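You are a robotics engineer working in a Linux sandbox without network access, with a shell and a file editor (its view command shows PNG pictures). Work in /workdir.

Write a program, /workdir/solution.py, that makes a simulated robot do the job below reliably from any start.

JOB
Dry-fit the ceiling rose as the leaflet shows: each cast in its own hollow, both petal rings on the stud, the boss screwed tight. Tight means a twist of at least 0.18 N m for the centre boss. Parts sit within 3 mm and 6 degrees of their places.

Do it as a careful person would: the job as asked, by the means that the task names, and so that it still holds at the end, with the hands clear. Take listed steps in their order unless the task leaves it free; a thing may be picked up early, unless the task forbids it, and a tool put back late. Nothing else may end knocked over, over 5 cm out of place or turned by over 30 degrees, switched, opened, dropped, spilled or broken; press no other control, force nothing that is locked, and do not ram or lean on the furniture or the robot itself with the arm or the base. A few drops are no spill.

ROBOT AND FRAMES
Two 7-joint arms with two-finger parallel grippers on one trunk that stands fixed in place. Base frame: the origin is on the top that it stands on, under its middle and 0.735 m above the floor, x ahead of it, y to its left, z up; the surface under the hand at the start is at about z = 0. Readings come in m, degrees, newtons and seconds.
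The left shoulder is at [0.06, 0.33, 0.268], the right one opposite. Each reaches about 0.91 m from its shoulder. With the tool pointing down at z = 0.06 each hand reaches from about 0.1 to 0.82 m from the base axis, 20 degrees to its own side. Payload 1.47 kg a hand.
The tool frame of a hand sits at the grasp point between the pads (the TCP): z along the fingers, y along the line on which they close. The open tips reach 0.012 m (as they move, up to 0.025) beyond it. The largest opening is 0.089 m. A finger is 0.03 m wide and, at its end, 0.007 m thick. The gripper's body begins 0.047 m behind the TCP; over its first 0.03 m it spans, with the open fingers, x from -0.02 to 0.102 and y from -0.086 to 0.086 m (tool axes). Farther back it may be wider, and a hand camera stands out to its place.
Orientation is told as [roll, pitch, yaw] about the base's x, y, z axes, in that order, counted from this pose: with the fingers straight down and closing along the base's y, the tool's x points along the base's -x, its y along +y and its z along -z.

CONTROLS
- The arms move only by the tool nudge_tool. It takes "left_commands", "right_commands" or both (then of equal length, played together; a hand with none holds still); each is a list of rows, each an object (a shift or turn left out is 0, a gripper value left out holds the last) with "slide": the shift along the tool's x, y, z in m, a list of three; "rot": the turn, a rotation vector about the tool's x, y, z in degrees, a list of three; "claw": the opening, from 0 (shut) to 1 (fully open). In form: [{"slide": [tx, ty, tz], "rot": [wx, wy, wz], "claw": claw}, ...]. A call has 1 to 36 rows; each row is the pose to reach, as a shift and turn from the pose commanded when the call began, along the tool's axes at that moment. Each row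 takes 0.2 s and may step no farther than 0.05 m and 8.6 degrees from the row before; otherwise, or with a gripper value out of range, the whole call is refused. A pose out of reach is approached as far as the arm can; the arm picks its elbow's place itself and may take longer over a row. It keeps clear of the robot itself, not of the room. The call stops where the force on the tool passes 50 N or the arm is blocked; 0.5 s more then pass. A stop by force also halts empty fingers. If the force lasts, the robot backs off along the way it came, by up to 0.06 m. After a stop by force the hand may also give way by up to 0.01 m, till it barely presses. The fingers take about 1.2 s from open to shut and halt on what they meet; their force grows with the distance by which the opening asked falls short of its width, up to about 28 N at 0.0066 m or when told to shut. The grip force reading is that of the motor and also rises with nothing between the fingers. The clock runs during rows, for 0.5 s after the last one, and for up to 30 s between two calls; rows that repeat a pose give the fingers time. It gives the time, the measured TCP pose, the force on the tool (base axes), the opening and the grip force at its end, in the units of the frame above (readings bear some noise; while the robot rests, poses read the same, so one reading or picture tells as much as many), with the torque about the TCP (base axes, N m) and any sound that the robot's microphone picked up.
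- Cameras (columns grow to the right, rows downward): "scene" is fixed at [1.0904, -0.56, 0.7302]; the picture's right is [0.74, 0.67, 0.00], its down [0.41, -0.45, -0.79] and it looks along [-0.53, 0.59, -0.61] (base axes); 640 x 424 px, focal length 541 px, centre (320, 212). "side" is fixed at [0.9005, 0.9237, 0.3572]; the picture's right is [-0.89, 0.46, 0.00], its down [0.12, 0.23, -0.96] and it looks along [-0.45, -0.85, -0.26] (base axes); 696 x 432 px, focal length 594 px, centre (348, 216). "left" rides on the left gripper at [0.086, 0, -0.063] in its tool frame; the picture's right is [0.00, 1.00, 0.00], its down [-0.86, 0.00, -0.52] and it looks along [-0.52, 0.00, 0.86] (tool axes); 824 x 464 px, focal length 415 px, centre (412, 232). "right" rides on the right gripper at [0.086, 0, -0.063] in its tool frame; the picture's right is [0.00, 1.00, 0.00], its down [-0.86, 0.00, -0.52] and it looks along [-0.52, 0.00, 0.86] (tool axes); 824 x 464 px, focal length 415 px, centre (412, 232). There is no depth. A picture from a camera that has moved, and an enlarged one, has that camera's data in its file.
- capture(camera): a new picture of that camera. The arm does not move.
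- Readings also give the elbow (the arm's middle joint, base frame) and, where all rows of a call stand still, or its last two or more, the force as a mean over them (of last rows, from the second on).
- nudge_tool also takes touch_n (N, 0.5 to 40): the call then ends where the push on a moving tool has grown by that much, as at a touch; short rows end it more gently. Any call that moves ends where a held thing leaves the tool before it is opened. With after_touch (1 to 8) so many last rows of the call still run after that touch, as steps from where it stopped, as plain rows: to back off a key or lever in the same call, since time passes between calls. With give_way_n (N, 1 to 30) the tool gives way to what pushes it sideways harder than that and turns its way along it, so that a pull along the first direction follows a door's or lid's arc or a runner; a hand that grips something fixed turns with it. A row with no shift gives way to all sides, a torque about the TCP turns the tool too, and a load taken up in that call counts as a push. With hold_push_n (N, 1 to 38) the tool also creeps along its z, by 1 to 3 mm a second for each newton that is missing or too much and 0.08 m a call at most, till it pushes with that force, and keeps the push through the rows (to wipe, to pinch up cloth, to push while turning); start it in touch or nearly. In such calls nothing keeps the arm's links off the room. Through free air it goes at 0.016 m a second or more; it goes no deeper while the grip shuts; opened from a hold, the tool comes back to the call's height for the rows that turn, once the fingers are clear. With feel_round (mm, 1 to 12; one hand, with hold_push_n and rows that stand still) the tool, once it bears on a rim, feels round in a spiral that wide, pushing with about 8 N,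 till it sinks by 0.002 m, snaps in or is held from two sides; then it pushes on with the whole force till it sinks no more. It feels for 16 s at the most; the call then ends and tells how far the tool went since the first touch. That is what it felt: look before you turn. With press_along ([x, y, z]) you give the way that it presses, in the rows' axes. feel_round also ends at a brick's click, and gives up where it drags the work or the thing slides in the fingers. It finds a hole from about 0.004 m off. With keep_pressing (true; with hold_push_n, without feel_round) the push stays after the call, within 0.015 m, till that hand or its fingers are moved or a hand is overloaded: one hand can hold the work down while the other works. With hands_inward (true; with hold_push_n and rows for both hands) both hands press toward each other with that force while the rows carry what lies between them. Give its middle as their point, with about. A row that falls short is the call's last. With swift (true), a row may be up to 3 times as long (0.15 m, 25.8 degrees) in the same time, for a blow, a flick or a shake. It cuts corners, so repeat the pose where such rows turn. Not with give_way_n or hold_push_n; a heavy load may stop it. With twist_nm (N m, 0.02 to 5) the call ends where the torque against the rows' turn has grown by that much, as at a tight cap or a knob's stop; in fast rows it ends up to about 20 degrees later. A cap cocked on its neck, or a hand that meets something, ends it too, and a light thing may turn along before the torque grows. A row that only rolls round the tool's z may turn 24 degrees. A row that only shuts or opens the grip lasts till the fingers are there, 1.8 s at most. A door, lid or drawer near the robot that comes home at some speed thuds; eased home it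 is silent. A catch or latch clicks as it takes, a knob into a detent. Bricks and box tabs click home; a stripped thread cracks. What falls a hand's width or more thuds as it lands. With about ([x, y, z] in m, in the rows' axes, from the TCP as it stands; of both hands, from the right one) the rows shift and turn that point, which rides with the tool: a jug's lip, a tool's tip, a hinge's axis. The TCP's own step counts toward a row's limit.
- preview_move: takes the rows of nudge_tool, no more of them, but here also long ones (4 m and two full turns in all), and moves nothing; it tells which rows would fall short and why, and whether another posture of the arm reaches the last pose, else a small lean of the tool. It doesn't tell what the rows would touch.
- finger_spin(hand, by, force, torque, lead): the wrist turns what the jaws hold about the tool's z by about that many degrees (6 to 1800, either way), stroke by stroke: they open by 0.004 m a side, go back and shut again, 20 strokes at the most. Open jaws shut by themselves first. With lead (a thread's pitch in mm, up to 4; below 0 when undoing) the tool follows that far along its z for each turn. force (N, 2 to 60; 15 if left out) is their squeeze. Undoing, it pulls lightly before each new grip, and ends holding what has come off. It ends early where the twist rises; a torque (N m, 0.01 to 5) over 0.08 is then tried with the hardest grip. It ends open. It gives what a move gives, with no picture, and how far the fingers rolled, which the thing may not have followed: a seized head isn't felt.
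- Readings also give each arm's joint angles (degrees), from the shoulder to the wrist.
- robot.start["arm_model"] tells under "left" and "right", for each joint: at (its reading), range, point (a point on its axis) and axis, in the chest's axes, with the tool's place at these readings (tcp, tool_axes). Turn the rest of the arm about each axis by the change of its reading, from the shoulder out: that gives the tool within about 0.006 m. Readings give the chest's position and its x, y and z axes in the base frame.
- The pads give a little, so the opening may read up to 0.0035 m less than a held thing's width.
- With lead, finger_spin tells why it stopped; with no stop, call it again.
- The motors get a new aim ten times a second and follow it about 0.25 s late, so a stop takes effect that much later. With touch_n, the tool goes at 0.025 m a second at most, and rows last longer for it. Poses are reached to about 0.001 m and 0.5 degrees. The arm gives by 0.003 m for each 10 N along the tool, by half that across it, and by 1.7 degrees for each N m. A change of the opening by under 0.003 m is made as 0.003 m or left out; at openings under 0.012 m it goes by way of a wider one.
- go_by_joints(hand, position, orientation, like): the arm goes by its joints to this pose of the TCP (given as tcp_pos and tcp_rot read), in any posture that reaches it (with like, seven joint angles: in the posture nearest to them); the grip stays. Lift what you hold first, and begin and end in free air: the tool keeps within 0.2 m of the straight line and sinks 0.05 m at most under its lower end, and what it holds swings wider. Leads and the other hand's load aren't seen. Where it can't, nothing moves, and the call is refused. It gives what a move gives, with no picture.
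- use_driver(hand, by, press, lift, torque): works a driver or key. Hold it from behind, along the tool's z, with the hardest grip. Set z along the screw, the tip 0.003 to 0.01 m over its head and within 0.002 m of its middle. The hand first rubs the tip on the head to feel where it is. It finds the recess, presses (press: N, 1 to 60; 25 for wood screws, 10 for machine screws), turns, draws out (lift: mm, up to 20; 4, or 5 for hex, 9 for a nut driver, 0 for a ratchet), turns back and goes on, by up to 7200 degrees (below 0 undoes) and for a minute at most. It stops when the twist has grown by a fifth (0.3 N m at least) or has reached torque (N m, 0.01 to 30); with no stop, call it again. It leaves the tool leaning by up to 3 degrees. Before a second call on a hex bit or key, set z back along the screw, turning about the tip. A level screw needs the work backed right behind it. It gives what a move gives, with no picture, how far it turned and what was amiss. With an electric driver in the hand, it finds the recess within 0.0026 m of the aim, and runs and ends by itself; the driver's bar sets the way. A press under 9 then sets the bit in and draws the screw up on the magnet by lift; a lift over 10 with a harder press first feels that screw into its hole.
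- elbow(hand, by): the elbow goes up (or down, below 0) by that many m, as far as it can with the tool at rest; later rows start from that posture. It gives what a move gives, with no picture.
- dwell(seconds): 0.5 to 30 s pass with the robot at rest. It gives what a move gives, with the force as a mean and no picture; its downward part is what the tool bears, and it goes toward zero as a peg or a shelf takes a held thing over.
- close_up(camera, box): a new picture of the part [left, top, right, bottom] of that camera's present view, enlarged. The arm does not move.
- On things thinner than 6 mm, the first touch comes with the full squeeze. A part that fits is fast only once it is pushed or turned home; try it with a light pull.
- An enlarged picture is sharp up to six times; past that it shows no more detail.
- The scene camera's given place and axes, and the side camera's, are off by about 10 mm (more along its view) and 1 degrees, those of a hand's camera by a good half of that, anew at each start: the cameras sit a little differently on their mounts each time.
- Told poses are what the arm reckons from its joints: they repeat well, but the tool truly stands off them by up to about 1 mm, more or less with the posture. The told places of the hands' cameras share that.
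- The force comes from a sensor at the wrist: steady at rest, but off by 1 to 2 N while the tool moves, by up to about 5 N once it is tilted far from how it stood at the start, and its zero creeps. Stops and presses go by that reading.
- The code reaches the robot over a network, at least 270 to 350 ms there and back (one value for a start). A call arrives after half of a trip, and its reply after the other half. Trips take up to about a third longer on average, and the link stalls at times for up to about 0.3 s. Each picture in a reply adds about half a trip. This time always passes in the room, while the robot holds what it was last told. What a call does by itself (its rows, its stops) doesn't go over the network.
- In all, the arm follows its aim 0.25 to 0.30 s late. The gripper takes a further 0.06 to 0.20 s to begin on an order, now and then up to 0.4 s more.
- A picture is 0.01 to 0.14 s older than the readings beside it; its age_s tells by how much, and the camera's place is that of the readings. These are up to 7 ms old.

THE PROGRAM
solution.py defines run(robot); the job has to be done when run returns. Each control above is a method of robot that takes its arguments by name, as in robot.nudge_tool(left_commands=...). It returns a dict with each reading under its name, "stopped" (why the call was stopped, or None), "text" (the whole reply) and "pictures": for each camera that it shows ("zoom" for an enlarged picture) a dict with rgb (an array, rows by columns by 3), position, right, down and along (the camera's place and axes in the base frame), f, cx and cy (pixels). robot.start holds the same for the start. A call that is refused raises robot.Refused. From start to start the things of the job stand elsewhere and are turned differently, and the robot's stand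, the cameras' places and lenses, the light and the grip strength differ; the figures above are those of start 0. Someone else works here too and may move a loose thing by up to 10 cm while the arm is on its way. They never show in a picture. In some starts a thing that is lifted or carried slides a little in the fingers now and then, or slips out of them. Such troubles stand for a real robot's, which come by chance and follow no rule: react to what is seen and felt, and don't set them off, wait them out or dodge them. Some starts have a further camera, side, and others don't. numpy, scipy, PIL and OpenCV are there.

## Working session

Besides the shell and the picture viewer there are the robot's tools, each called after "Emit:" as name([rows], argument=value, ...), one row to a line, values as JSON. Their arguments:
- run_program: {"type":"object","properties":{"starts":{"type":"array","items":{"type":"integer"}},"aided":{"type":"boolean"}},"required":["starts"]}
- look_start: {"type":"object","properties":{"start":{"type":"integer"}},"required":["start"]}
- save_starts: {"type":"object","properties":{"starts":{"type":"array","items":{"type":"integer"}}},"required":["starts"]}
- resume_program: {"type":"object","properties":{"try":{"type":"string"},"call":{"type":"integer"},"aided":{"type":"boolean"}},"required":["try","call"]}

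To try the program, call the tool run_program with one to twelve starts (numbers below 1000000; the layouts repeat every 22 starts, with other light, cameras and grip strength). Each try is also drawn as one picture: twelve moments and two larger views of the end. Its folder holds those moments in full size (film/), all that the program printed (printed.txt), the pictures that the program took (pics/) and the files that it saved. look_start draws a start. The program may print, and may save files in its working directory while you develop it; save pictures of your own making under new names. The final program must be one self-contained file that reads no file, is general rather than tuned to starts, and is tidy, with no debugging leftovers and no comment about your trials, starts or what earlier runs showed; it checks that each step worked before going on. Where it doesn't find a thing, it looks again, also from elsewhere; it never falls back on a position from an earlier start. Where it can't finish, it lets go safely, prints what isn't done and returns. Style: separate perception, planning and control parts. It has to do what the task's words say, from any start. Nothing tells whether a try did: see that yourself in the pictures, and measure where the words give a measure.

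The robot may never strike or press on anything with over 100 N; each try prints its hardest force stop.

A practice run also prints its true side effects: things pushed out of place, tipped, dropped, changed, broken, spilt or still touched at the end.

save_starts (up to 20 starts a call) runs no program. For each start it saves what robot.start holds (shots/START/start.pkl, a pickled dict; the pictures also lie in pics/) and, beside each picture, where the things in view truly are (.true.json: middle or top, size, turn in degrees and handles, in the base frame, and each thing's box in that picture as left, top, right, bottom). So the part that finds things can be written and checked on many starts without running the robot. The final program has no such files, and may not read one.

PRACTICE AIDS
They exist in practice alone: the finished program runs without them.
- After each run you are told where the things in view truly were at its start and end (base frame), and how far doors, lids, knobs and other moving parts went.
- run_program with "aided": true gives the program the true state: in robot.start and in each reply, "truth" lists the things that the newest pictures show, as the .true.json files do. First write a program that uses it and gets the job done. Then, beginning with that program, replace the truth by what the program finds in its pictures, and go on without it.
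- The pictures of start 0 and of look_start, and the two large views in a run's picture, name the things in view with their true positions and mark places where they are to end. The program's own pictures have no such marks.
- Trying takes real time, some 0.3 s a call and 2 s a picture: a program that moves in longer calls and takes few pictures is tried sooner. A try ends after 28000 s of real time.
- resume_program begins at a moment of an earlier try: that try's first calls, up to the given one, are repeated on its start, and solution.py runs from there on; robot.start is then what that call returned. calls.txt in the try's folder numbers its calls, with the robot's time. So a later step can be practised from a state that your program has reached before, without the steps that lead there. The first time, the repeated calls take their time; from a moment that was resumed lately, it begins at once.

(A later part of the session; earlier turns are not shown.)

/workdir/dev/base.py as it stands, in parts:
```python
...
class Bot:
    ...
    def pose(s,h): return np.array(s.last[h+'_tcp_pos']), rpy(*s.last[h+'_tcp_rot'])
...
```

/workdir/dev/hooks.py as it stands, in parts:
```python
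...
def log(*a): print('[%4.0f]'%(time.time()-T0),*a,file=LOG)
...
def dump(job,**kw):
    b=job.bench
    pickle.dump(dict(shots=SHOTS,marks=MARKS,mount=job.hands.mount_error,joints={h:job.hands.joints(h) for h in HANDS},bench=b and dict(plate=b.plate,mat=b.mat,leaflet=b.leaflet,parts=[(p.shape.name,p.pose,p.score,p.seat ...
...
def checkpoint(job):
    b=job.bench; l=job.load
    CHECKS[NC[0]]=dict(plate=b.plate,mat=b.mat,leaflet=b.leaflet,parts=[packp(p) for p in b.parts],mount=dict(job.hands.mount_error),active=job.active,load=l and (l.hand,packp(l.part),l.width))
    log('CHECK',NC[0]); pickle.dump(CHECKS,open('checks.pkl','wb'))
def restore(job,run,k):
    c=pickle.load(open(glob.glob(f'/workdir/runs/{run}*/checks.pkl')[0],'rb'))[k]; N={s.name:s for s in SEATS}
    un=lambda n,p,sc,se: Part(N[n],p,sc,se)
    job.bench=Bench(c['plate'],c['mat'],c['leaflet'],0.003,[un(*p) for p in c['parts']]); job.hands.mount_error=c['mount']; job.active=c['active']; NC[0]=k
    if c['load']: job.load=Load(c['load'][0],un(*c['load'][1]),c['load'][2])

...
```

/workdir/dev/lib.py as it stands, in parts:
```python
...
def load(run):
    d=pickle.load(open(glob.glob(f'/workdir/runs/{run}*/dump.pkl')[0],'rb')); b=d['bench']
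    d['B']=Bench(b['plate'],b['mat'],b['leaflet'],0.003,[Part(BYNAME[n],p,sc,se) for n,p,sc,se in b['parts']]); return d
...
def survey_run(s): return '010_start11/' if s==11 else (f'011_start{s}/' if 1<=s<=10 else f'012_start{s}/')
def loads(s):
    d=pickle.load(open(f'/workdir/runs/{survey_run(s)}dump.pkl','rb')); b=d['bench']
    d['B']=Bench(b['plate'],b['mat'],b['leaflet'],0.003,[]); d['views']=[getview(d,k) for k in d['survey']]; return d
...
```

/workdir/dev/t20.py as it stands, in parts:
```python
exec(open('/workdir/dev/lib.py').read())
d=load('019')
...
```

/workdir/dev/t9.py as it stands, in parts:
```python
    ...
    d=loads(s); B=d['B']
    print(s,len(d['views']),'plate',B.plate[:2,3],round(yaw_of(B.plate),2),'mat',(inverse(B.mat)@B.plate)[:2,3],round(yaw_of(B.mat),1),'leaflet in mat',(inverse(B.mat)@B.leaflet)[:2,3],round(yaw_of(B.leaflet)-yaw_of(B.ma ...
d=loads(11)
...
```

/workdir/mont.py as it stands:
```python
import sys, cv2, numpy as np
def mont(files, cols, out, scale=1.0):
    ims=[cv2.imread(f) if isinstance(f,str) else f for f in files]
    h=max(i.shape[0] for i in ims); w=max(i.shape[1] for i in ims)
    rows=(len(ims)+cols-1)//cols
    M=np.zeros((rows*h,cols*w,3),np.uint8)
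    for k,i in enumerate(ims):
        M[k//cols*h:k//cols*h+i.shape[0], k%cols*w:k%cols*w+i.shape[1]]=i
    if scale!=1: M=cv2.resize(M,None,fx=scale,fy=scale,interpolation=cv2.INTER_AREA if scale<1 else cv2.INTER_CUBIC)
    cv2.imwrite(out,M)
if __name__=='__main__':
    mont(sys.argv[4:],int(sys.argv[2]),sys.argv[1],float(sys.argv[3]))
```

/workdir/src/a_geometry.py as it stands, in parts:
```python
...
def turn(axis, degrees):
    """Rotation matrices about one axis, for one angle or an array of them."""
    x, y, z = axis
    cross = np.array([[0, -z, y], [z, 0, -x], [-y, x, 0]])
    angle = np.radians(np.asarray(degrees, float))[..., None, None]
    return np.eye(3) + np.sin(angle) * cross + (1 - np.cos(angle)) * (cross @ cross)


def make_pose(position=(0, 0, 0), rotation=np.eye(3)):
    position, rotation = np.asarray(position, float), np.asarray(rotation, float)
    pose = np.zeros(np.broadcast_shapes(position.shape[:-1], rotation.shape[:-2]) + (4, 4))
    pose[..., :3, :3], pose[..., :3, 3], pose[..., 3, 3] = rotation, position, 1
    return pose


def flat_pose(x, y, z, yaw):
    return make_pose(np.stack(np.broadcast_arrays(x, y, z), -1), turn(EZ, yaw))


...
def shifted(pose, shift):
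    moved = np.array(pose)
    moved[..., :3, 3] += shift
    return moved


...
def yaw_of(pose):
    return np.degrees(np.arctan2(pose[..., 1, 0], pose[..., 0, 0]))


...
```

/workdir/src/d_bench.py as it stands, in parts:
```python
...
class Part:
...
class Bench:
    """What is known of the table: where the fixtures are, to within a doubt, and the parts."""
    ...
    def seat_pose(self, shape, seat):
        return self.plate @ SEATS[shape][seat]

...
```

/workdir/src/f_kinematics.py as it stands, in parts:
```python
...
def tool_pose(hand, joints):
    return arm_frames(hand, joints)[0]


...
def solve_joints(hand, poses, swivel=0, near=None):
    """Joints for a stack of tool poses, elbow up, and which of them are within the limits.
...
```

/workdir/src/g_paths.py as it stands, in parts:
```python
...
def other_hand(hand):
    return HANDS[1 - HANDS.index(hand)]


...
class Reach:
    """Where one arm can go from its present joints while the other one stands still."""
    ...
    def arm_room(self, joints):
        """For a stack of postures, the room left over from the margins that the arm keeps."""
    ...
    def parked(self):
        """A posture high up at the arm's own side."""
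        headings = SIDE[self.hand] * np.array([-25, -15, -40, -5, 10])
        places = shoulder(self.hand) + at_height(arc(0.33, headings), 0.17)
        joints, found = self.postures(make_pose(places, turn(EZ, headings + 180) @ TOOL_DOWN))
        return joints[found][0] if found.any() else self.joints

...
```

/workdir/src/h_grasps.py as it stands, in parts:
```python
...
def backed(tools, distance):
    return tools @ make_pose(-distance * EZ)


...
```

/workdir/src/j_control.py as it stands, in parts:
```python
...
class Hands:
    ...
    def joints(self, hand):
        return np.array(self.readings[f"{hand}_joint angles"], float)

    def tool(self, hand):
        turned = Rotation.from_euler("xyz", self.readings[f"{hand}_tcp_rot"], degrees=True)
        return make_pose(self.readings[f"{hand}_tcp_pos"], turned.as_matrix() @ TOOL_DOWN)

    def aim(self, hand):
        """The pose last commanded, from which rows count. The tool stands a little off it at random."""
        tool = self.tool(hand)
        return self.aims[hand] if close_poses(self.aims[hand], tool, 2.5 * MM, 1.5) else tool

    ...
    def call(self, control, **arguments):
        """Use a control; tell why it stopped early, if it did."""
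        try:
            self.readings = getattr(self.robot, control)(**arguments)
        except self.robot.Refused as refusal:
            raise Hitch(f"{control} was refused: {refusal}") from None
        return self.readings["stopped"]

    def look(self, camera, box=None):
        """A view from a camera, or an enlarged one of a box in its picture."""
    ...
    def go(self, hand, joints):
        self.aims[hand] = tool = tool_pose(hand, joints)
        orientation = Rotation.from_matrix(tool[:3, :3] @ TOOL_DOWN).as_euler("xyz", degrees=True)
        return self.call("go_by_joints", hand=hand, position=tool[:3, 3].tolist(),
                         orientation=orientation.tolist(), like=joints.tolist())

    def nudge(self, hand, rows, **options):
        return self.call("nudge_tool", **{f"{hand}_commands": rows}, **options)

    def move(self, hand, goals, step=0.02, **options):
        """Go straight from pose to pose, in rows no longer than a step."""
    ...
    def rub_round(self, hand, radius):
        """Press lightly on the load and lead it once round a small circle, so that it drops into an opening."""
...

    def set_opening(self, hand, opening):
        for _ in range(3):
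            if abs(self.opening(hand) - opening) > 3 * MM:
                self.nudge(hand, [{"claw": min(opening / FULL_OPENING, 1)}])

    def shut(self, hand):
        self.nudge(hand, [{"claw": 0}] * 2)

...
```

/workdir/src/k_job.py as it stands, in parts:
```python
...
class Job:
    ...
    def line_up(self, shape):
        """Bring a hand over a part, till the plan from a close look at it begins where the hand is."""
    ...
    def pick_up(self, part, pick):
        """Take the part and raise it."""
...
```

```bash
cd /workdir; grep -v nudge runs/020_start14/log.txt | cut -c1-1500 
```

```text
[   1] PLAN boss [0.6757 0.3503 0.024 ] tilt 0 sc 0.83 left tilts 0 0 seat 0 open 0.043
[   2]    #338 go_by l 2.1s [-2, 35, -1, 88, 1, 57, -93] [0.6756, 0.3508, 0.1083] op 0.0428 0.1 F [-0.2, 0.1, 0.1] dq [ 0.  0. -1.] err [-0.1  0.5 -0. ] 
[   3]    #339 view 0 left 
[   3] SEEN [-0.0003  0.0004  0.    ] tilt 0.0 sc 0.73
[   4] PLAN boss [0.6754 0.3507 0.024 ] tilt 0 sc 0.73 left tilts 0 0 seat 0 open 0.043
[   6]    #341 view 1 left 
[   6] BETWEEN [-0.  -0.6 -0.   0.4 -0.2 -0.2] sc 0.74 arrival [-0.0004  0.0002 -0.0002]
[   9]    #344 go_by l 2.9s [40, 28, 2, 98, -1, 54, -47] [0.4912, -0.0595, 0.1193] op 0.0276 28.3 F [-0.1, 0.2, -0.1] dq [-2.  0.  2.] err [ 0.5  0.1 -0. ] 
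[  10]    #345 view 2 left 
[  10] plate fit 0.53 84
[  10] HOVER plate [-0.2 -0.3 -0.1  0.1  0.1 -0.1] held [ 0.1  0.1  0.  -0.  -0.2 -0.5] 0.77
[  12] OFF (3, 0) short [ 3.438   0.6602 11.0276]
[  15] OFF (0, 2) short [ 1.238   2.0602 11.1276]
[  19] OFF (-1.3, 0) short [-0.562   0.8602  4.2276]
[  22] OFF (0, -1) short [ 0.338  -1.6398 11.3276]
[  25] OFF (2, 0) short [ 1.538  -0.2398 11.3276]
[  29] RUB 0.8 [ 2.638  -0.1398 11.4276]
[  33] RUB 1.5 [ 3.038  -0.2398 11.4276]
[  38] RUB 2.2 [ 2.638   0.1602 11.4276]
[  38] CHECK 362
[  46]    #363 finge l 7.7s [18, 33, 29, 99, -19, 53, -136] [0.4899, -0.0591, 0.0938] op 0.0412 0.1 F [-0.4, 0.1, 0.1] {'hand': 'left', 'by': 100, 'torque': 0.25, 'lead': 1} 
[  46]       TEXT fingers rolled: 100.0 | strokes: 2
[  46] yaw 169.4 [-0.662   0.6602  9.2276] [-0.01, -0.07, 0.02]
[  47]    #364 finge l 3.0s [18, 33, 29, 99, -19, 53, -136] [0.4899, -0.0591, 0.0938] op 0.0 16.0 F [-0.5, 0.3, 0.0] {'hand': 'left', 'by': 100, 'torque': 0.25, 'lead': 1} the jaws are shut, and hold nothing
[  47]       TEXT fingers rolled: 0.0 | strokes: 0 | stopped: the jaws are shut, and hold nothing
[  47] yaw 169.4 [-0.662   0.6602  9.2276] [-0.04, -0.08, 0.02]
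[  48]    #365 finge l 2.4s [18, 33, 29, 99, -19, 53, -136] [0.4899, -0.0591, 0.0938] op 0.0 15.9 F [-0.3, 0.1, 0.0] {'hand': 'left', 'by': 200, 'torque': 0.25, 'lead': 1} the jaws are shut, and hold nothing
[  48]       TEXT fingers rolled: 0.0 | strokes: 0 | stopped: the jaws are shut, and hold nothing
[  48] yaw 169.4 [-0.662   0.6602  9.2276] [0.0, -0.06, 0.02]
[  48]    #366 finge l 2.3s [18, 33, 29, 99, -19, 53, -136] [0.4899, -0.0591, 0.0938] op 0.0 15.5 F [-0.3, 0.1, 0.1] {'hand': 'left', 'by': 400, 'torque': 0.25, 'lead': 1} the jaws are shut, and hold nothing
[  48]       TEXT fingers rolled: 0.0 | strokes: 0 | stopped: the jaws are shut, and hold nothing
[  48] yaw 169.4 [-0.662   0.6602  9.2276] [-0.01, -0.06, 0.02]
[  48] {'stopped': 'the jaws are shut, and hold nothing', 'text': 'time: 711.5\nleft_tcp_pos: [0.4899, -0.0591, 0.0938]\nleft_tcp_rot: [-0.3, 0.1, -10.6]\nleft_force: [-0.3, 0.1, 0.1]\nleft_mean force: [-0.34, 0.14, 0.08]\nleft_wrist_torque: [-0.01, -0.06, 0.02]\nleft_opening: 0.0\nleft_grip_force: 15.5\nleft_joint angles: [17.5, 32.9, 29.0, 99.3, -18.9, 52.7, -136.4]\nleft_elbow: [0.2409, 0.2459, 0.4889]\nright_tcp_pos: [0.359, -0.4696, 0.4379]\nright_tcp_rot: [0.0, -0.1, 155.0]\nright_force: [0.1, -0.6, -0.4]\nright_mean force: [0.07, -0.58, -0.41]\nright_wrist_torque: [0.09, 0.0, 0.0]\nright_opening: 0.066\nright_grip_force: 0.2\nright_joint angles: [-23.5, -24.2, -1.0, 105.5, -0.5, 98.8, 0.5]\nright_elbow: [-0.007, -0.302, 0.5569]\nchest position: [-0.0001, -0.0001, 0.268]\nchest axes: [[1.0, 0.0, 0.0], [0.0, 1.0, 0.0], [0.0, 0.0, 1.0]]\nfingers rolled: 0.0\nstrokes: 0\nstopped: the jaws are shut, and hold nothing', 'time': 711.5, 'left_tcp_pos': [0.4899, -0.0591, 0.0938], 'left_tcp_rot': [-0.3, 0.1, -10.6], 'left_force': [-0.3, 0.1, 0.1], 'left_mean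 force': [-0.34, 0.14, 0.08], 'left_wrist_torque': [-0.01, -0.06, 0.02], 'left_opening': 0.0, 'left_grip_force': 15.5, 'left_joint angles': [17.5, 32.9, 29.0, 99.3, -18.9, 52.7, -136.4], 'left_elbow': [0.2409, 0.2459, 0.4889], 'right_tcp_pos': [0.359, -0.4696, 0.4379], 'right_tcp_rot': [0.0, -0.1, 155.0], 'right_force': [0.1, -0.6, -0.4], 'right_mean force': [0.07, -0.58, -0.41], 'right_wrist_torque': [0.09, 0.0, 0.0], 'right_
```

```bash
cd /workdir; grep nudge runs/020_start14/log.txt | cut -c1-220 | tail -16; ls runs/020_start14/ runs/020_start14/film
```

```text
[  12]    #347 nudge l 2.1s [40, 30, 2, 99, -2, 52, -48] [0.494, -0.0591, 0.0956] op 0.0276 27.8 F [0.0, -0.1, 0.6] {'left_commands': (15, [-0.0, -0.0, 0.014], None), 'touch_n': 4} stopped in row 7 (left hand): the force
[  13]    #348 nudge l 1.1s [40, 30, 2, 99, -2, 52, -48] [0.4942, -0.059, 0.0987] op 0.0276 27.5 F [-0.2, -0.1, -0.2] {'left_commands': (1, [0.0, 0.0, -0.003], None)} 
[  14]    #349 nudge l 1.1s [40, 29, 2, 99, -2, 52, -48] [0.4914, -0.0576, 0.0984] op 0.0276 27.8 F [-0.1, 0.2, -0.2] {'left_commands': (1, [-0.002, 0.003, -0.0], None)} 
[  15]    #350 nudge l 1.9s [40, 29, 2, 100, -2, 51, -48] [0.4918, -0.0577, 0.0957] op 0.0276 28.6 F [-0.2, 0.0, 0.4] {'left_commands': (14, [-0.0, -0.0, 0.014], None), 'touch_n': 4} stopped in row 6 (left hand): the for
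[  16]    #351 nudge l 1.1s [40, 29, 2, 100, -2, 52, -48] [0.4913, -0.0574, 0.0987] op 0.0276 27.8 F [-0.1, 0.1, -0.3] {'left_commands': (1, [0.0, 0.0, -0.0029], None)} 
[  16]    #352 nudge l 1.1s [40, 29, 2, 99, -2, 52, -47] [0.4903, -0.0595, 0.0988] op 0.0276 28.0 F [0.0, 0.1, -0.4] {'left_commands': (1, [0.002, 0.0013, 0.0], None)} 
[  19]    #353 nudge l 3.2s [40, 30, 2, 100, -2, 50, -47] [0.49, -0.0589, 0.0888] op 0.0276 27.5 F [-0.4, 0.1, 0.5] {'left_commands': (14, [-0.0, -0.0, 0.014], None), 'touch_n': 4} stopped in row 12 (left hand): the forc
[  20]    #354 nudge l 1.9s [40, 29, 3, 100, -2, 52, -47] [0.4895, -0.0599, 0.0988] op 0.0276 27.9 F [-0.2, -0.2, 0.0] {'left_commands': (1, [0.0, 0.0, -0.0098], None)} 
[  21]    #355 nudge l 1.1s [40, 29, 3, 99, -2, 52, -47] [0.4906, -0.0612, 0.0995] op 0.0276 27.5 F [-0.1, 0.1, -0.3] {'left_commands': (1, [0.001, -0.0013, 0.0], None)} 
[  22]    #356 nudge l 2.2s [40, 30, 3, 99, -2, 52, -47] [0.4909, -0.0614, 0.0959] op 0.0276 28.3 F [-0.2, 0.2, 0.5] {'left_commands': (15, [-0.0, -0.0, 0.014], None), 'touch_n': 4} stopped in row 7 (left hand): the forc
[  24]    #357 nudge l 1.9s [40, 30, 3, 99, -2, 52, -47] [0.4905, -0.0612, 0.0978] op 0.0276 27.8 F [-0.2, 0.1, -0.1] {'left_commands': (1, [0.0, 0.0, -0.0027], None)} 
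[  24]    #358 nudge l 1.1s [40, 30, 3, 99, -2, 52, -47] [0.492, -0.0597, 0.0978] op 0.0276 28.1 F [-0.3, 0.2, 0.1] {'left_commands': (1, [-0.001, -0.002, -0.0], None)} 
[  25]    #359 nudge l 1.7s [40, 30, 3, 99, -2, 52, -47] [0.4921, -0.06, 0.0959] op 0.0276 28.3 F [-0.2, 0.2, 0.2] {'left_commands': (15, [-0.0, -0.0, 0.014], None), 'touch_n': 4} stopped in row 4 (left hand): the force 
[  29]    #360 nudge l 4.0s [40, 30, 3, 99, -2, 52, -48] [0.4932, -0.0599, 0.096] op 0.0276 27.8 F [-1.6, 0.7, 3.8] {'left_commands': (16, 0, None), 'hold_push_n': 4, 'press_along': [-0.0016090419096886834, -0.0008354549
[  33]    #361 nudge l 4.1s [40, 30, 3, 99, -2, 51, -48] [0.4936, -0.06, 0.096] op 0.0276 27.6 F [-0.2, -0.3, 3.4] {'left_commands': (16, 0, None), 'hold_push_n': 4, 'press_along': [-0.0016090419096886834, -0.00083545498
[  38]    #362 nudge l 4.1s [40, 30, 3, 99, -2, 51, -47] [0.4932, -0.0596, 0.096] op 0.0276 27.6 F [0.0, 1.0, 4.4] {'left_commands': (16, 0, None), 'hold_push_n': 4, 'press_along': [-0.0016090419096886834, -0.00083545498
runs/020_start14/:
calls.txt
checks.pkl
dump.pkl
film
film.png
log.txt
pics
printed.txt
solution.py

runs/020_start14/film:
00_644s.png
01_644s.png
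02_644s.png
03_679s.png
04_679s.png
05_679s.png
06_679s.png
07_679s.png
08_679s.png
09_712s.png
10_712s.png
11_712s.png
```

View /workdir/runs/020_start14/film.png

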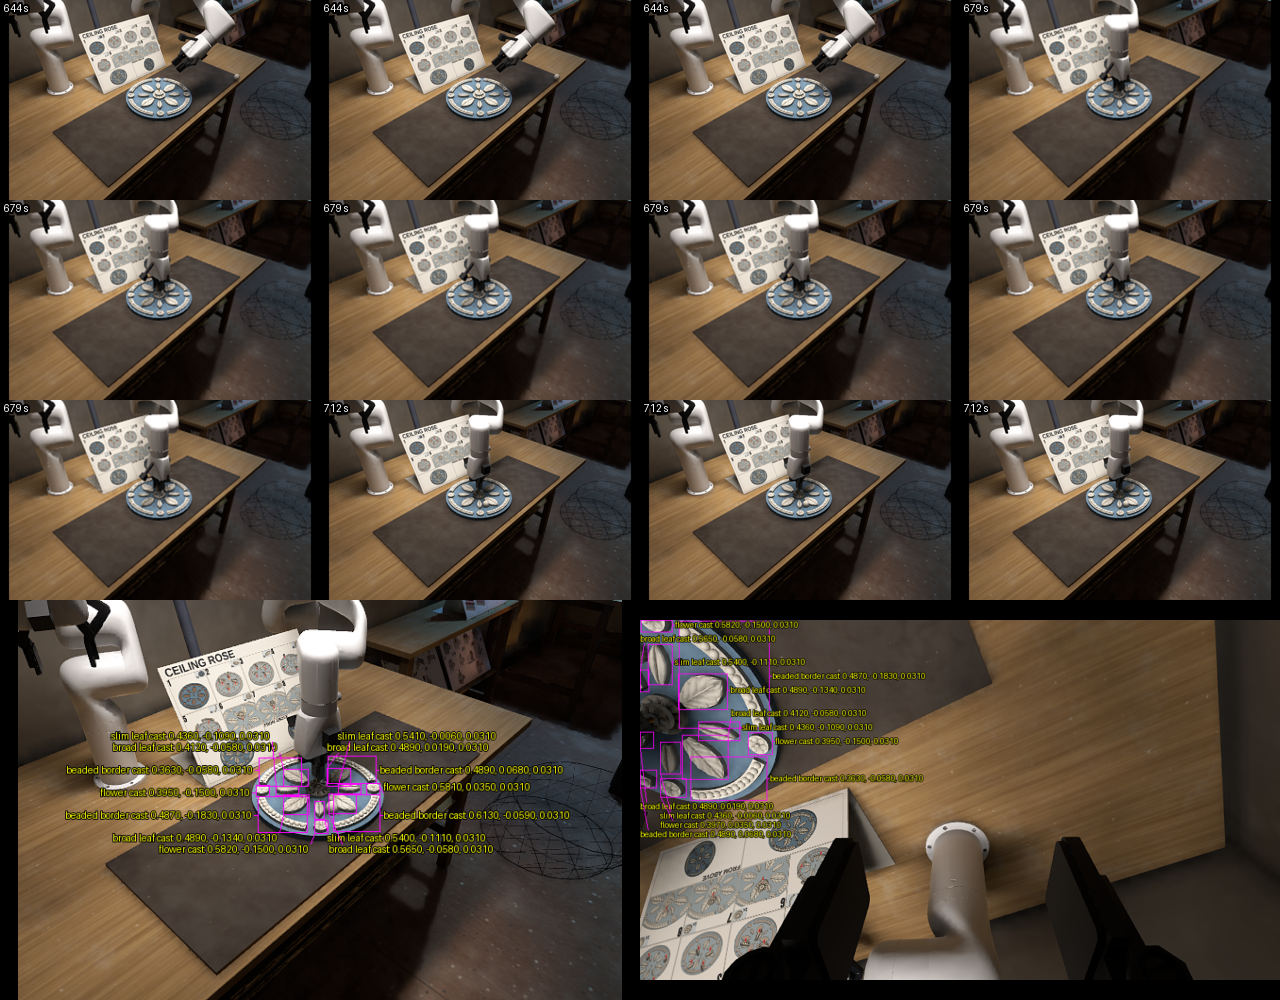

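```bash
cd /workdir; python - <<'E'
s=open('src/j_control.py').read()
s=s.replace('''    def set_opening(self''','''    def roll(self, hand, degrees, step=24, **options):
        """Turn the tool about its own axis."""
        angles = np.linspace(0, degrees, 2 + int(abs(degrees) / step))[1:]
        self.aims[hand] = self.aim(hand) @ flat_pose(0, 0, 0, degrees)
        return self.nudge(hand, [{"rot": [0, 0, float(angle)]} for angle in angles], **options)

    def set_opening(self''')
open('src/j_control.py','w').write(s)
E
cat > solution.py <<'E'
import glob
for _f in sorted(glob.glob('/workdir/src/[a-z]_*.py')): exec(compile(open(_f).read(),_f,'exec'))
exec(open('/workdir/dev/hooks.py').read())
def run(robot):
    job=Job(robot)
    try:
        restore(job,'018',336)
        b=job.bench; H=job.hands
        b.parts=[p for p in b.parts if p.shape not in (LARGE_RING,SMALL_RING)]+[Part(s,b.seat_pose(s,0),1,0) for s in (LARGE_RING,SMALL_RING)]
        part,pick,drop=job.line_up(BOSS); job.pick_up(part,pick); h=pick.hand
        job.go(h,drop.joints); goal=job.aim(drop)
        H.move(h,[shifted(goal,14*MM*EZ)]); H.move(h,[goal],MM,touch_n=4)
        log('short',(H.tool(h)[:3,3]-goal[:3,3])*1000)
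        for r in (0.8,1.5,2.2):
            if H.tool(h)[2,3]-goal[2,3]>7*MM:
                H.rub_round(h,r*MM); log('RUB',r,(H.tool(h)[:3,3]-goal[:3,3])*1000)
        centre=np.r_[drop.pose[:2,3],H.tool(h)[2,3]]
        H.set_opening(h,0.041)
        checkpoint(job); total=0
        for _ in range(16):
            H.roll(h,-75-SIDE[h]*H.joints(h)[6])
            H.move(h,[make_pose(centre-total/360*MM*EZ,turn(EZ,yaw_of(H.aim(h))+180)@TOOL_DOWN)])
            stop=H.call('finger_spin',hand=h,by=150,torque=0.25,lead=1); total+=H.readings['fingers rolled']
            log('yaw',yaw_of(H.tool(h)),(H.tool(h)[:3,3]-goal[:3,3])*1000, H.readings[h+'_wrist_torque'],total)
            if stop: break
        H.roll(h,-20-SIDE[h]*H.joints(h)[6])
        H.shut(h); log('torque',H.readings[h+'_wrist_torque']); y=yaw_of(H.tool(h))
        H.roll(h,12,0.5,twist_nm=0.2); log('torque',H.readings[h+'_wrist_torque'],y-yaw_of(H.tool(h)))
        H.set_opening(h,0.041); H.move(h,[backed(H.aim(h),APPROACH)]); H.look(h)
    finally: dump(job)
E
```

```text
(no output)
```

Emit:
resume_program(try="018_start14", call=336)

```text
start 14: the program ran to its end; ended at 809 s after 49 calls; force stops 0; side effects: none; picture: runs/021_start14/film.png
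truly, at the start (base frame, m): broad leaf cast middle [0.6, 0.165, 0.019], turned -177.0 degrees; slim leaf cast middle [0.6, 0.302, 0.019], turned 177.0 degrees; flower cast middle [0.642, -0.493, 0.019], turned 105.0 degrees; beaded border cast middle [0.615, -0.334, 0.019], turned -178.0 degrees; broad leaf cast middle [0.6, 0.24, 0.019], turned 176.0 degrees; slim leaf cast middle [0.679, 0.235, 0.019], turned -78.0 degrees; flower cast middle [0.416, -0.457, 0.019], turned 138.0 degrees; beaded border cast middle [0.547, -0.335, 0.019], turned 179.0 degrees; broad leaf cast middle [0.49, 0.165, 0.019], turned 178.0 degrees; slim leaf cast middle [0.5, 0.302, 0.019], turned -176.0 degrees; flower cast middle [0.575, -0.457, 0.019], turned -171.0 degrees; beaded border cast middle [0.479, -0.335, 0.019], turned -179.0 degrees; broad leaf cast middle [0.49, 0.24, 0.019], turned -175.0 degrees; slim leaf cast middle [0.311, 0.397, 0.011], turned -149.0 degrees; flower cast middle [0.347, -0.485, 0.019], turned 114.0 degrees; beaded border cast middle [0.339, -0.349, 0.019], turned 93.0 degrees
truly, at the end (base frame, m): broad leaf cast middle [0.491, 0.017, 0.031], turned 90.0 degrees; slim leaf cast middle [0.438, -0.009, 0.031], turned 135.0 degrees; flower cast middle [0.583, 0.033, 0.031], turned -135.0 degrees; beaded border cast middle [0.616, -0.061, 0.031], turned -1.0 degrees; broad leaf cast middle [0.491, -0.136, 0.031], turned -90.0 degrees; slim leaf cast middle [0.542, -0.111, 0.031], turned -46.0 degrees; flower cast middle [0.399, 0.033, 0.031], turned -164.0 degrees; beaded border cast middle [0.49, -0.185, 0.031], turned -90.0 degrees; broad leaf cast middle [0.567, -0.06, 0.031], turned 0.0 degrees; slim leaf cast middle [0.543, -0.008,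 0.031], turned 45.0 degrees; flower cast middle [0.584, -0.152, 0.031], turned -166.0 degrees; beaded border cast middle [0.491, 0.066, 0.031], turned 90.0 degrees; broad leaf cast middle [0.414, -0.06, 0.031], turned -180.0 degrees; slim leaf cast middle [0.438, -0.111, 0.031], turned -135.0 degrees; flower cast middle [0.397, -0.152, 0.031], turned 44.0 degrees; beaded border cast middle [0.365, -0.06, 0.031], turned 180.0 degrees
```

```bash
cd /workdir; tail -n +11 runs/021_start14/log.txt | sed 's/{.*}//' | cut -c1-200 
```

```text
[   8]    #343 nudge l 1.3s [-2, 38, 0, 90, 0, 53, -96] [0.6748, 0.3506, 0.0733] op 0.0276 27.8 F [0.0, 0.1, -0.3]  
[  10]    #344 go_by l 2.9s [41, 28, 2, 98, -1, 54, -47] [0.4914, -0.0592, 0.1188] op 0.0276 27.7 F [-0.1, 0.3, -0.2] dq [-1.  0.  2.] err [ 0.7  0.4 -0.5] 
[  10]    #345 view 2 left 
[  11] plate fit 0.53 85
[  11] HOVER plate [-0.1 -0.4 -0.2  0.1  0.1 -0. ] held [ 0.3  0.4  0.1 -0.1 -0.2 -0.4] 0.75
[  12]    #346 nudge l 2.8s [40, 29, 2, 100, -1, 51, -48] [0.4912, -0.0589, 0.0982] op 0.0276 28.1 F [-0.2, 0.3, 0.0]  
[  13]    #347 nudge l 2.4s [41, 29, 2, 100, -1, 50, -48] [0.4905, -0.0592, 0.0943] op 0.0276 27.9 F [-0.7, 0.4, -0.5]  stopped in row 8 (left hand): the force on the tool changed by as much as was as
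[  13] short [-0.4287  0.5754  9.7521]
[  18]    #348 nudge l 4.1s [40, 30, 2, 100, -1, 50, -48] [0.4904, -0.0591, 0.0888] op 0.0276 27.5 F [-4.0, 3.1, 3.0]  
[  18] RUB 0.8 [-0.5287  0.6754  4.2521]
[  19]    #349 nudge l 1.9s [40, 30, 2, 100, -1, 50, -48] [0.4903, -0.0591, 0.0888] op 0.0412 0.1 F [-0.3, 0.3, 0.2]  
[  19] CHECK 349
[  20]    #350 nudge l 2.1s [60, 32, -20, 100, 14, 51, 66] [0.4909, -0.0595, 0.0881] op 0.0412 0.1 F [-0.3, 0.2, -0.3]  
[  20]    #351 nudge l 1.1s [60, 32, -20, 100, 14, 51, 66] [0.4903, -0.0603, 0.0889] op 0.0412 0.1 F [-0.1, 0.2, 0.1]  
[  30]    #352 finge l 8.9s [28, 31, 17, 99, -11, 51, -68] [0.4906, -0.0591, 0.0883] op 0.0408 0.1 F [-0.3, -0.1, -0.1]  
[  30]       TEXT fingers rolled: 150.0 | strokes: 2
[  30] yaw -117.60000000000001 [-0.3287  0.6754  3.7521] [0.02, -0.06, 0.01] 150.0
[  30]    #353 nudge l 2.1s [48, 30, -7, 100, 5, 50, 64] [0.4912, -0.0594, 0.0885] op 0.0408 0.0 F [0.0, 0.1, 0.1]  
[  31]    #354 nudge l 1.0s [48, 30, -7, 100, 5, 50, 64] [0.4905, -0.0603, 0.0884] op 0.0408 0.1 F [-0.1, 0.1, 0.2]  
[  40]    #355 finge l 8.9s [21, 32, 24, 100, -16, 51, -72] [0.4907, -0.0598, 0.0887] op 0.0412 0.0 F [-0.1, 0.1, 0.3]  
[  40]       TEXT fingers rolled: 150.0 | strokes: 2
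[  40] yaw -124.7 [-0.2287 -0.0246  4.1521] [0.0, -0.02, 0.01] 300.0
[  41]    #356 nudge l 2.3s [44, 30, -2, 100, 1, 50, 64] [0.4902, -0.0599, 0.0888] op 0.0412 0.1 F [-0.2, -0.1, 0.3]  
[  41]    #357 nudge l 1.1s [44, 30, -2, 100, 1, 50, 64] [0.4901, -0.0597, 0.0874] op 0.0412 0.1 F [-0.1, 0.0, 0.4]  
[  50]    #358 finge l 8.9s [20, 33, 26, 99, -18, 52, -74] [0.4904, -0.0593, 0.088] op 0.0412 0.0 F [-0.1, 0.2, 0.0]  
[  50]       TEXT fingers rolled: 150.0 | strokes: 2
[  50] yaw -127.50000000000001 [-0.5287  0.4754  3.4521] [-0.02, -0.02, 0.02] 450.0
[  51]    #359 nudge l 2.2s [42, 30, -1, 100, 1, 50, 64] [0.4908, -0.0592, 0.0879] op 0.0412 0.0 F [-0.2, -0.1, 0.0]  
[  51]    #360 nudge l 1.2s [42, 30, 0, 100, 0, 50, 64] [0.4906, -0.0593, 0.0882] op 0.0412 0.2 F [-0.4, 0.1, 0.0]  
[  59]    #361 finge l 8.8s [19, 33, 27, 100, -18, 52, -74] [0.4904, -0.0588, 0.0874] op 0.0404 0.0 F [-0.1, 0.1, 0.5]  
[  59]       TEXT fingers rolled: 150.0 | strokes: 2
[  59] yaw -128.4 [-0.5287  0.9754  2.8521] [-0.01, -0.01, 0.02] 600.0
[  60]    #362 nudge l 2.3s [42, 30, 0, 100, 0, 50, 63] [0.4905, -0.059, 0.0877] op 0.0404 0.2 F [0.0, 0.0, -0.2]  
[  60]    #363 nudge l 1.1s [42, 30, 0, 100, 0, 50, 63] [0.4904, -0.0603, 0.0865] op 0.0404 0.0 F [-0.3, 0.2, -0.1]  
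[  72]    #364 finge l 9.2s [18, 33, 28, 100, -19, 52, -75] [0.4903, -0.0594, 0.0873] op 0.0408 0.0 F [-0.1, 0.1, 0.1]  
[  72]       TEXT fingers rolled: 150.0 | strokes: 2
[  72] yaw -128.8 [-0.6287  0.3754  2.7521] [-0.01, -0.02, 0.02] 750.0
[  73]    #365 nudge l 2.3s [42, 30, 1, 100, 0, 50, 64] [0.4902, -0.0595, 0.0868] op 0.0408 0.1 F [-0.2, 0.1, -0.3]  
[  73]    #366 nudge l 1.1s [42, 30, 1, 100, -1, 50, 63] [0.4911, -0.0602, 0.0864] op 0.0408 0.0 F [-0.1, 0.2, 0.1]  
[  87]    #367 finge l 8.8s [18, 34, 28, 99, -20, 52, -75] [0.4902, -0.0599, 0.086] op 0.0412 0.1 F [-0.1, 0.3, -0.1]  
[  87]       TEXT fingers rolled: 150.0 | strokes: 2
[  87] yaw -129.20000000000002 [-0.7287 -0.1246  1.4521] [-0.04, -0.02, 0.02] 900.0
[  88]    #368 nudge l 2.3s [41, 30, 1, 100, -1, 50, 63] [0.4904, -0.0592, 0.0861] op 0.0412 0.1 F [-0.5, 0.2, 0.1]  
[  88]    #369 nudge l 1.1s [41, 30, 1, 100, -1, 50, 63] [0.4901, -0.0597, 0.0862] op 0.0412 0.1 F [-0.2, 0.2, 0.1]  
[ 102]    #370 finge l 8.9s [18, 34, 29, 100, -20, 52, -75] [0.4907, -0.0592, 0.0865] op 0.0396 0.2 F [-0.4, 0.1, 0.1]  
[ 102]       TEXT fingers rolled: 150.0 | strokes: 2
[ 102] yaw -129.8 [-0.2287  0.5754  1.9521] [-0.02, -0.06, 0.02] 1050.0
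[ 103]    #371 nudge l 2.3s [41, 30, 2, 100, -1, 50, 63] [0.4905, -0.059, 0.0861] op 0.0396 0.1 F [-0.2, 0.2, -0.4]  
[ 104]    #372 nudge l 1.1s [41, 30, 2, 100, -1, 50, 63] [0.4902, -0.0605, 0.0861] op 0.0396 0.0 F [-0.3, 0.3, -0.1]  
[ 116]    #373 finge l 8.8s [17, 34, 29, 100, -20, 52, -75] [0.4906, -0.0591, 0.0858] op 0.0408 0.2 F [-0.1, 0.1, 0.0]  
[ 116]       TEXT fingers rolled: 150.0 | strokes: 2
[ 116] yaw -129.8 [-0.3287  0.6754  1.2521] [-0.01, -0.02, 0.01] 1200.0
[ 117]    #374 nudge l 2.4s [40, 30, 2, 100, -1, 50, 63] [0.4902, -0.0588, 0.0856] op 0.0408 0.1 F [-0.2, -0.1, -0.3]  
[ 117]    #375 nudge l 1.1s [40, 30, 2, 100, -1, 50, 63] [0.4906, -0.06, 0.0858] op 0.0408 0.1 F [-0.1, 0.2, -0.2]  
[ 129]    #376 finge l 8.9s [17, 34, 29, 99, -20, 52, -75] [0.4901, -0.0596, 0.0849] op 0.0412 0.0 F [-0.2, 0.1, 0.1]  
[ 129]       TEXT fingers rolled: 150.0 | strokes: 2
[ 129] yaw -129.8 [-0.8287  0.1754  0.3521] [-0.02, -0.02, 0.01] 1350.0
[ 130]    #377 nudge l 2.3s [40, 30, 2, 100, -1, 50, 63] [0.4899, -0.0607, 0.0856] op 0.0412 0.1 F [0.0, 0.2, 0.3]  
[ 131]    #378 nudge l 1.1s [40, 31, 2, 99, -1, 50, 63] [0.4911, -0.0606, 0.0853] op 0.0412 0.1 F [-0.2, 0.4, -0.4]  
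[ 151]    #379 finge l 15.6s [24, 32, 21, 100, -14, 51, -32] [0.4904, -0.0594, 0.0849] op 0.0396 0.0 F [-0.2, 0.1, 0.1]  the twist at the wrist rose to the torque asked for
[ 151]       TEXT fingers rolled: 82.0 | strokes: 3 | stopped: the twist at the wrist rose to the torque asked for
[ 151] yaw -83.7 [-0.5287  0.3754  0.3521] [-0.01, -0.04, 0.01] 1432.0
[ 152]    #380 nudge l 1.4s [32, 31, 12, 100, -7, 50, 16] [0.4908, -0.0593, 0.0846] op 0.0396 0.1 F [-0.2, 0.2, 0.0]  
[ 153]    #381 nudge l 1.9s [32, 31, 12, 100, -8, 50, 16] [0.4908, -0.0596, 0.085] op 0.0272 27.7 F [0.0, 0.2, 0.3]  
[ 153] torque [-0.03, 0.0, 0.05]
[ 155]    #382 nudge l 1.4s [32, 31, 12, 100, -8, 50, 15] [0.4908, -0.0596, 0.085] op 0.0272 28.1 F [0.0, 0.3, 0.1]  stopped in row 3 (left hand): the torque grew by the amount asked; the commanded po
[ 155] torque [0.02, -0.06, -0.1] 0.29999999999999005
[ 156]    #383 nudge l 1.4s [32, 31, 12, 100, -8, 50, 15] [0.4908, -0.0596, 0.0849] op 0.0416 0.1 F [-0.2, 0.0, 0.0]  
[ 156]    #384 nudge l 1.8s [31, 26, 13, 96, -6, 59, 14] [0.4915, -0.0596, 0.1554] op 0.0416 0.1 F [-0.2, 0.1, 0.0]  
[ 157]    #385 view 3 left 
```

```bash
cd /workdir; cat > dev/t21.py <<'E'
exec(open('/workdir/dev/lib.py').read())
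for s in range(22):
    d=pickle.load(open(f'/workdir/runs/{survey_run(s)}dump.pkl','rb')); b=d['bench']; B=Bench(b['plate'],b['mat'],b['leaflet'],0.003,[])
    J=d['joints']; out=f'{s:2d} plate {B.plate[:2,3]}'
    for h in HANDS:
        o=other_hand(h); oj=Reach(B,o,J[o],J[h]).parked(); R=Reach(B,h,Reach(B,h,J[h],oj).parked(),oj)
        tool=make_pose(B.plate[:3,3]+0.06*EZ,TOOL_DOWN)[None]; row=''
        for sw in range(-60,61,10):
            j,ok=solve_joints(h,tool,sw); j[:,6]=0
            j,ok=solve_joints(h,tool_pose(h,j),sw)
            row+='-' if not ok[0] else 'x' if not R.turning_range[0]<j[0,0]<R.turning_range[1] else 'o' if R.arm_room(j)[0]>=0 else '!'
        out+=f'  {h[0]} {row} j1 {j[0,0]:4.0f} {R.turning_range}'.replace('np.float64','')
    print(out)
E
python dev/t21.py
cat > solution.py <<'E'
import glob
for _f in sorted(glob.glob('/workdir/src/[a-z]_*.py')): exec(compile(open(_f).read(),_f,'exec'))
exec(open('/workdir/dev/hooks.py').read())
def run(robot):
    job=Job(robot); H=job.hands; h='left'; y=yaw_of(H.tool(h))
    for k in range(14):
        H.roll(h,0.15); H.call('dwell',hand=h,seconds=.5) if 0 else None
        log('TQ',k,H.readings[h+'_wrist_torque'],round(y-yaw_of(H.tool(h)),2))
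        if H.readings[h+'_wrist_torque'][2]<-0.36 or H.readings[h+'_wrist_torque'][2]>0.4: break
E
```

```text
 0 plate [0.4901 0.0394]  l ooooooooooooo j1  -20 ((-168.0), (168.0))  r ooooooooooooo j1   -8 ((-168.0), (168.0))
 1 plate [ 0.4897 -0.0594]  l ooooooooooooo j1   -4 ((-168.0), (168.0))  r oooooooooo!xx j1  -23 ((-12.0), (168.0))
 2 plate [ 0.4909 -0.0601]  l ooooooooooo!x j1   -4 ((-4.0), (168.0))  r ooooooooooooo j1  -23 ((-168.0), (168.0))
 3 plate [ 0.4921 -0.0602]  l ooooooooooooo j1   -4 ((-168.0), (168.0))  r ooooooooooooo j1  -23 ((-168.0), (168.0))
 4 plate [ 0.4898 -0.1596]  l ooooooooooooo j1   13 ((-168.0), (168.0))  r ooooooo!xxxxx j1  -37 ((8.0), (168.0))
 5 plate [ 0.491  -0.0595]  l ooooooooooooo j1   -4 ((-168.0), (168.0))  r oooooooo!xxxx j1  -23 ((8.0), (168.0))
 6 plate [ 0.5311 -0.1912]  l ooooooooooooo j1   25 ((-168.0), (168.0))  r ooooooooooooo j1  -40 ((-66.0), (168.0))
 7 plate [ 0.4894 -0.0601]  l ooooooooooo!! j1   -4 ((-10.0), (168.0))  r ooooooooooooo j1  -23 ((-168.0), (168.0))
 8 plate [ 0.4909 -0.0101]  l oooooooooooo! j1  -12 ((-20.0), (168.0))  r ooooooooooooo j1  -15 ((-168.0), (168.0))
 9 plate [ 0.4894 -0.1607]  l ooooooooooooo j1   14 ((-168.0), (168.0))  r oooooooo!xxxx j1  -37 ((-4.0), (168.0))
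10 plate [ 0.4905 -0.062 ]  l ooooooooooooo j1   -4 ((-168.0), (168.0))  r ooooooooooooo j1  -23 ((-168.0), (168.0))
11 plate [ 0.5304 -0.1919]  l ooooooooooooo j1   26 ((-168.0), (168.0))  r ooooooooooooo j1  -40 ((-168.0), (168.0))
12 plate [ 0.4895 -0.0585]  l ooooooooooooo j1   -5 ((-168.0), (168.0))  r ooooooooooooo j1  -23 ((-168.0), (168.0))
13 plate [ 0.4905 -0.06  ]  l ooooooooooooo j1   -4 ((-168.0), (168.0))  r ooooooooooooo j1  -23 ((-168.0), (168.0))
14 plate [ 0.4901 -0.0596]  l ooooooooooooo j1   -4 ((-168.0), (168.0))  r ooooooooooooo j1  -23 ((-168.0), (168.0))
15 plate [ 0.4906 -0.0594]  l ooooooooooooo j1   -4 ((-168.0), (168.0))  r ooooooooooo!x j1  -23 ((-22.0), (168.0))
16 plate [ 0.49   -0.0598]  l ooooooooooooo j1   -4 ((-168.0), (168.0))  r oooooooo!xxxx j1  -23 ((6.0), (168.0))
17 plate [ 0.4906 -0.0596]  l ooooooooooooo j1   -4 ((-168.0), (168.0))  r oooooooooo!xx j1  -23 ((-12.0), (168.0))
18 plate [ 0.489  -0.0606]  l ooooooooooo!! j1   -4 ((-168.0), (168.0))  r ooooooooooooo j1  -23 ((-168.0), (168.0))
19 plate [ 0.4906 -0.0586]  l ooooooooooooo j1   -5 ((-168.0), (168.0))  r ooooooooxxxxx j1  -23 ((14.0), (168.0))
20 plate [ 0.5298 -0.1914]  l ooooooooooooo j1   25 ((-168.0), (168.0))  r ooooooooooooo j1  -40 ((-64.0), (168.0))
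21 plate [ 0.491  -0.0599]  l ooooooooooo!! j1   -4 ((-168.0), (168.0))  r ooooooooooooo j1  -23 ((-168.0), (168.0))
```

Emit:
resume_program(try="021_start14", call=381)

```text
start 14: the program ran to its end; ended at 820 s after 14 calls; force stops 0; side effects: rose boss is still touched; picture: runs/022_start14/film.png
truly, at the start (base frame, m): broad leaf cast middle [0.6, 0.165, 0.019], turned -177.0 degrees; slim leaf cast middle [0.6, 0.302, 0.019], turned 177.0 degrees; flower cast middle [0.642, -0.493, 0.019], turned 105.0 degrees; beaded border cast middle [0.615, -0.334, 0.019], turned -178.0 degrees; broad leaf cast middle [0.6, 0.24, 0.019], turned 176.0 degrees; slim leaf cast middle [0.679, 0.235, 0.019], turned -78.0 degrees; flower cast middle [0.416, -0.457, 0.019], turned 138.0 degrees; beaded border cast middle [0.547, -0.335, 0.019], turned 179.0 degrees; broad leaf cast middle [0.49, 0.165, 0.019], turned 178.0 degrees; slim leaf cast middle [0.5, 0.302, 0.019], turned -176.0 degrees; flower cast middle [0.575, -0.457, 0.019], turned -171.0 degrees; beaded border cast middle [0.479, -0.335, 0.019], turned -179.0 degrees; broad leaf cast middle [0.49, 0.24, 0.019], turned -175.0 degrees; slim leaf cast middle [0.311, 0.397, 0.011], turned -149.0 degrees; flower cast middle [0.347, -0.485, 0.019], turned 114.0 degrees; beaded border cast middle [0.339, -0.349, 0.019], turned 93.0 degrees
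truly, at the end (base frame, m): broad leaf cast middle [0.491, 0.017, 0.031], turned 90.0 degrees; slim leaf cast middle [0.438, -0.009, 0.031], turned 135.0 degrees; flower cast middle [0.583, 0.033, 0.031], turned -135.0 degrees; beaded border cast middle [0.616, -0.061, 0.031], turned -1.0 degrees; broad leaf cast middle [0.491, -0.136, 0.031], turned -90.0 degrees; slim leaf cast middle [0.542, -0.111, 0.031], turned -46.0 degrees; flower cast middle [0.399, 0.033, 0.031], turned -164.0 degrees; beaded border cast middle [0.49, -0.185, 0.031], turned -90.0 degrees; broad leaf cast middle [0.567, -0.06, 0.031], turned 0.0 degrees; slim leaf cast middle [0.543, -0.008, 0.031], turned 45.0 degrees; flower cast middle [0.584, -0.152, 0.031], turned -166.0 degrees; beaded border cast middle [0.491, 0.066, 0.031], turned 90.0 degrees; broad leaf cast middle [0.414, -0.06, 0.031], turned -180.0 degrees; slim leaf cast middle [0.438, -0.111, 0.031], turned -135.0 degrees; flower cast middle [0.397, -0.152, 0.031], turned 44.0 degrees; beaded border cast middle [0.365, -0.06, 0.031], turned 180.0 degrees
```

```bash
cd /workdir; grep TQ runs/022_start14/log.txt 
```

```text
[ 158] TQ 0 [0.03, -0.08, 0.02] 0.0
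[ 159] TQ 1 [-0.01, -0.01, 0.03] 0.0
[ 160] TQ 2 [-0.01, -0.02, 0.26] 0.1
[ 162] TQ 3 [0.02, -0.07, 0.11] 0.3
[ 163] TQ 4 [-0.05, -0.01, 0.14] 0.3
[ 164] TQ 5 [-0.02, -0.03, 0.26] 0.4
[ 165] TQ 6 [-0.01, -0.04, 0.15] 0.6
[ 166] TQ 7 [0.01, -0.03, 0.25] 0.7
[ 167] TQ 8 [-0.01, -0.02, 0.14] 0.9
[ 168] TQ 9 [0.04, -0.06, 0.22] 1.0
[ 169] TQ 10 [0.04, -0.07, 0.13] 1.2
[ 170] TQ 11 [-0.01, -0.04, 0.29] 1.3
[ 172] TQ 12 [0.02, -0.07, 0.13] 1.5
[ 173] TQ 13 [0.02, -0.07, 0.08] 1.6
```

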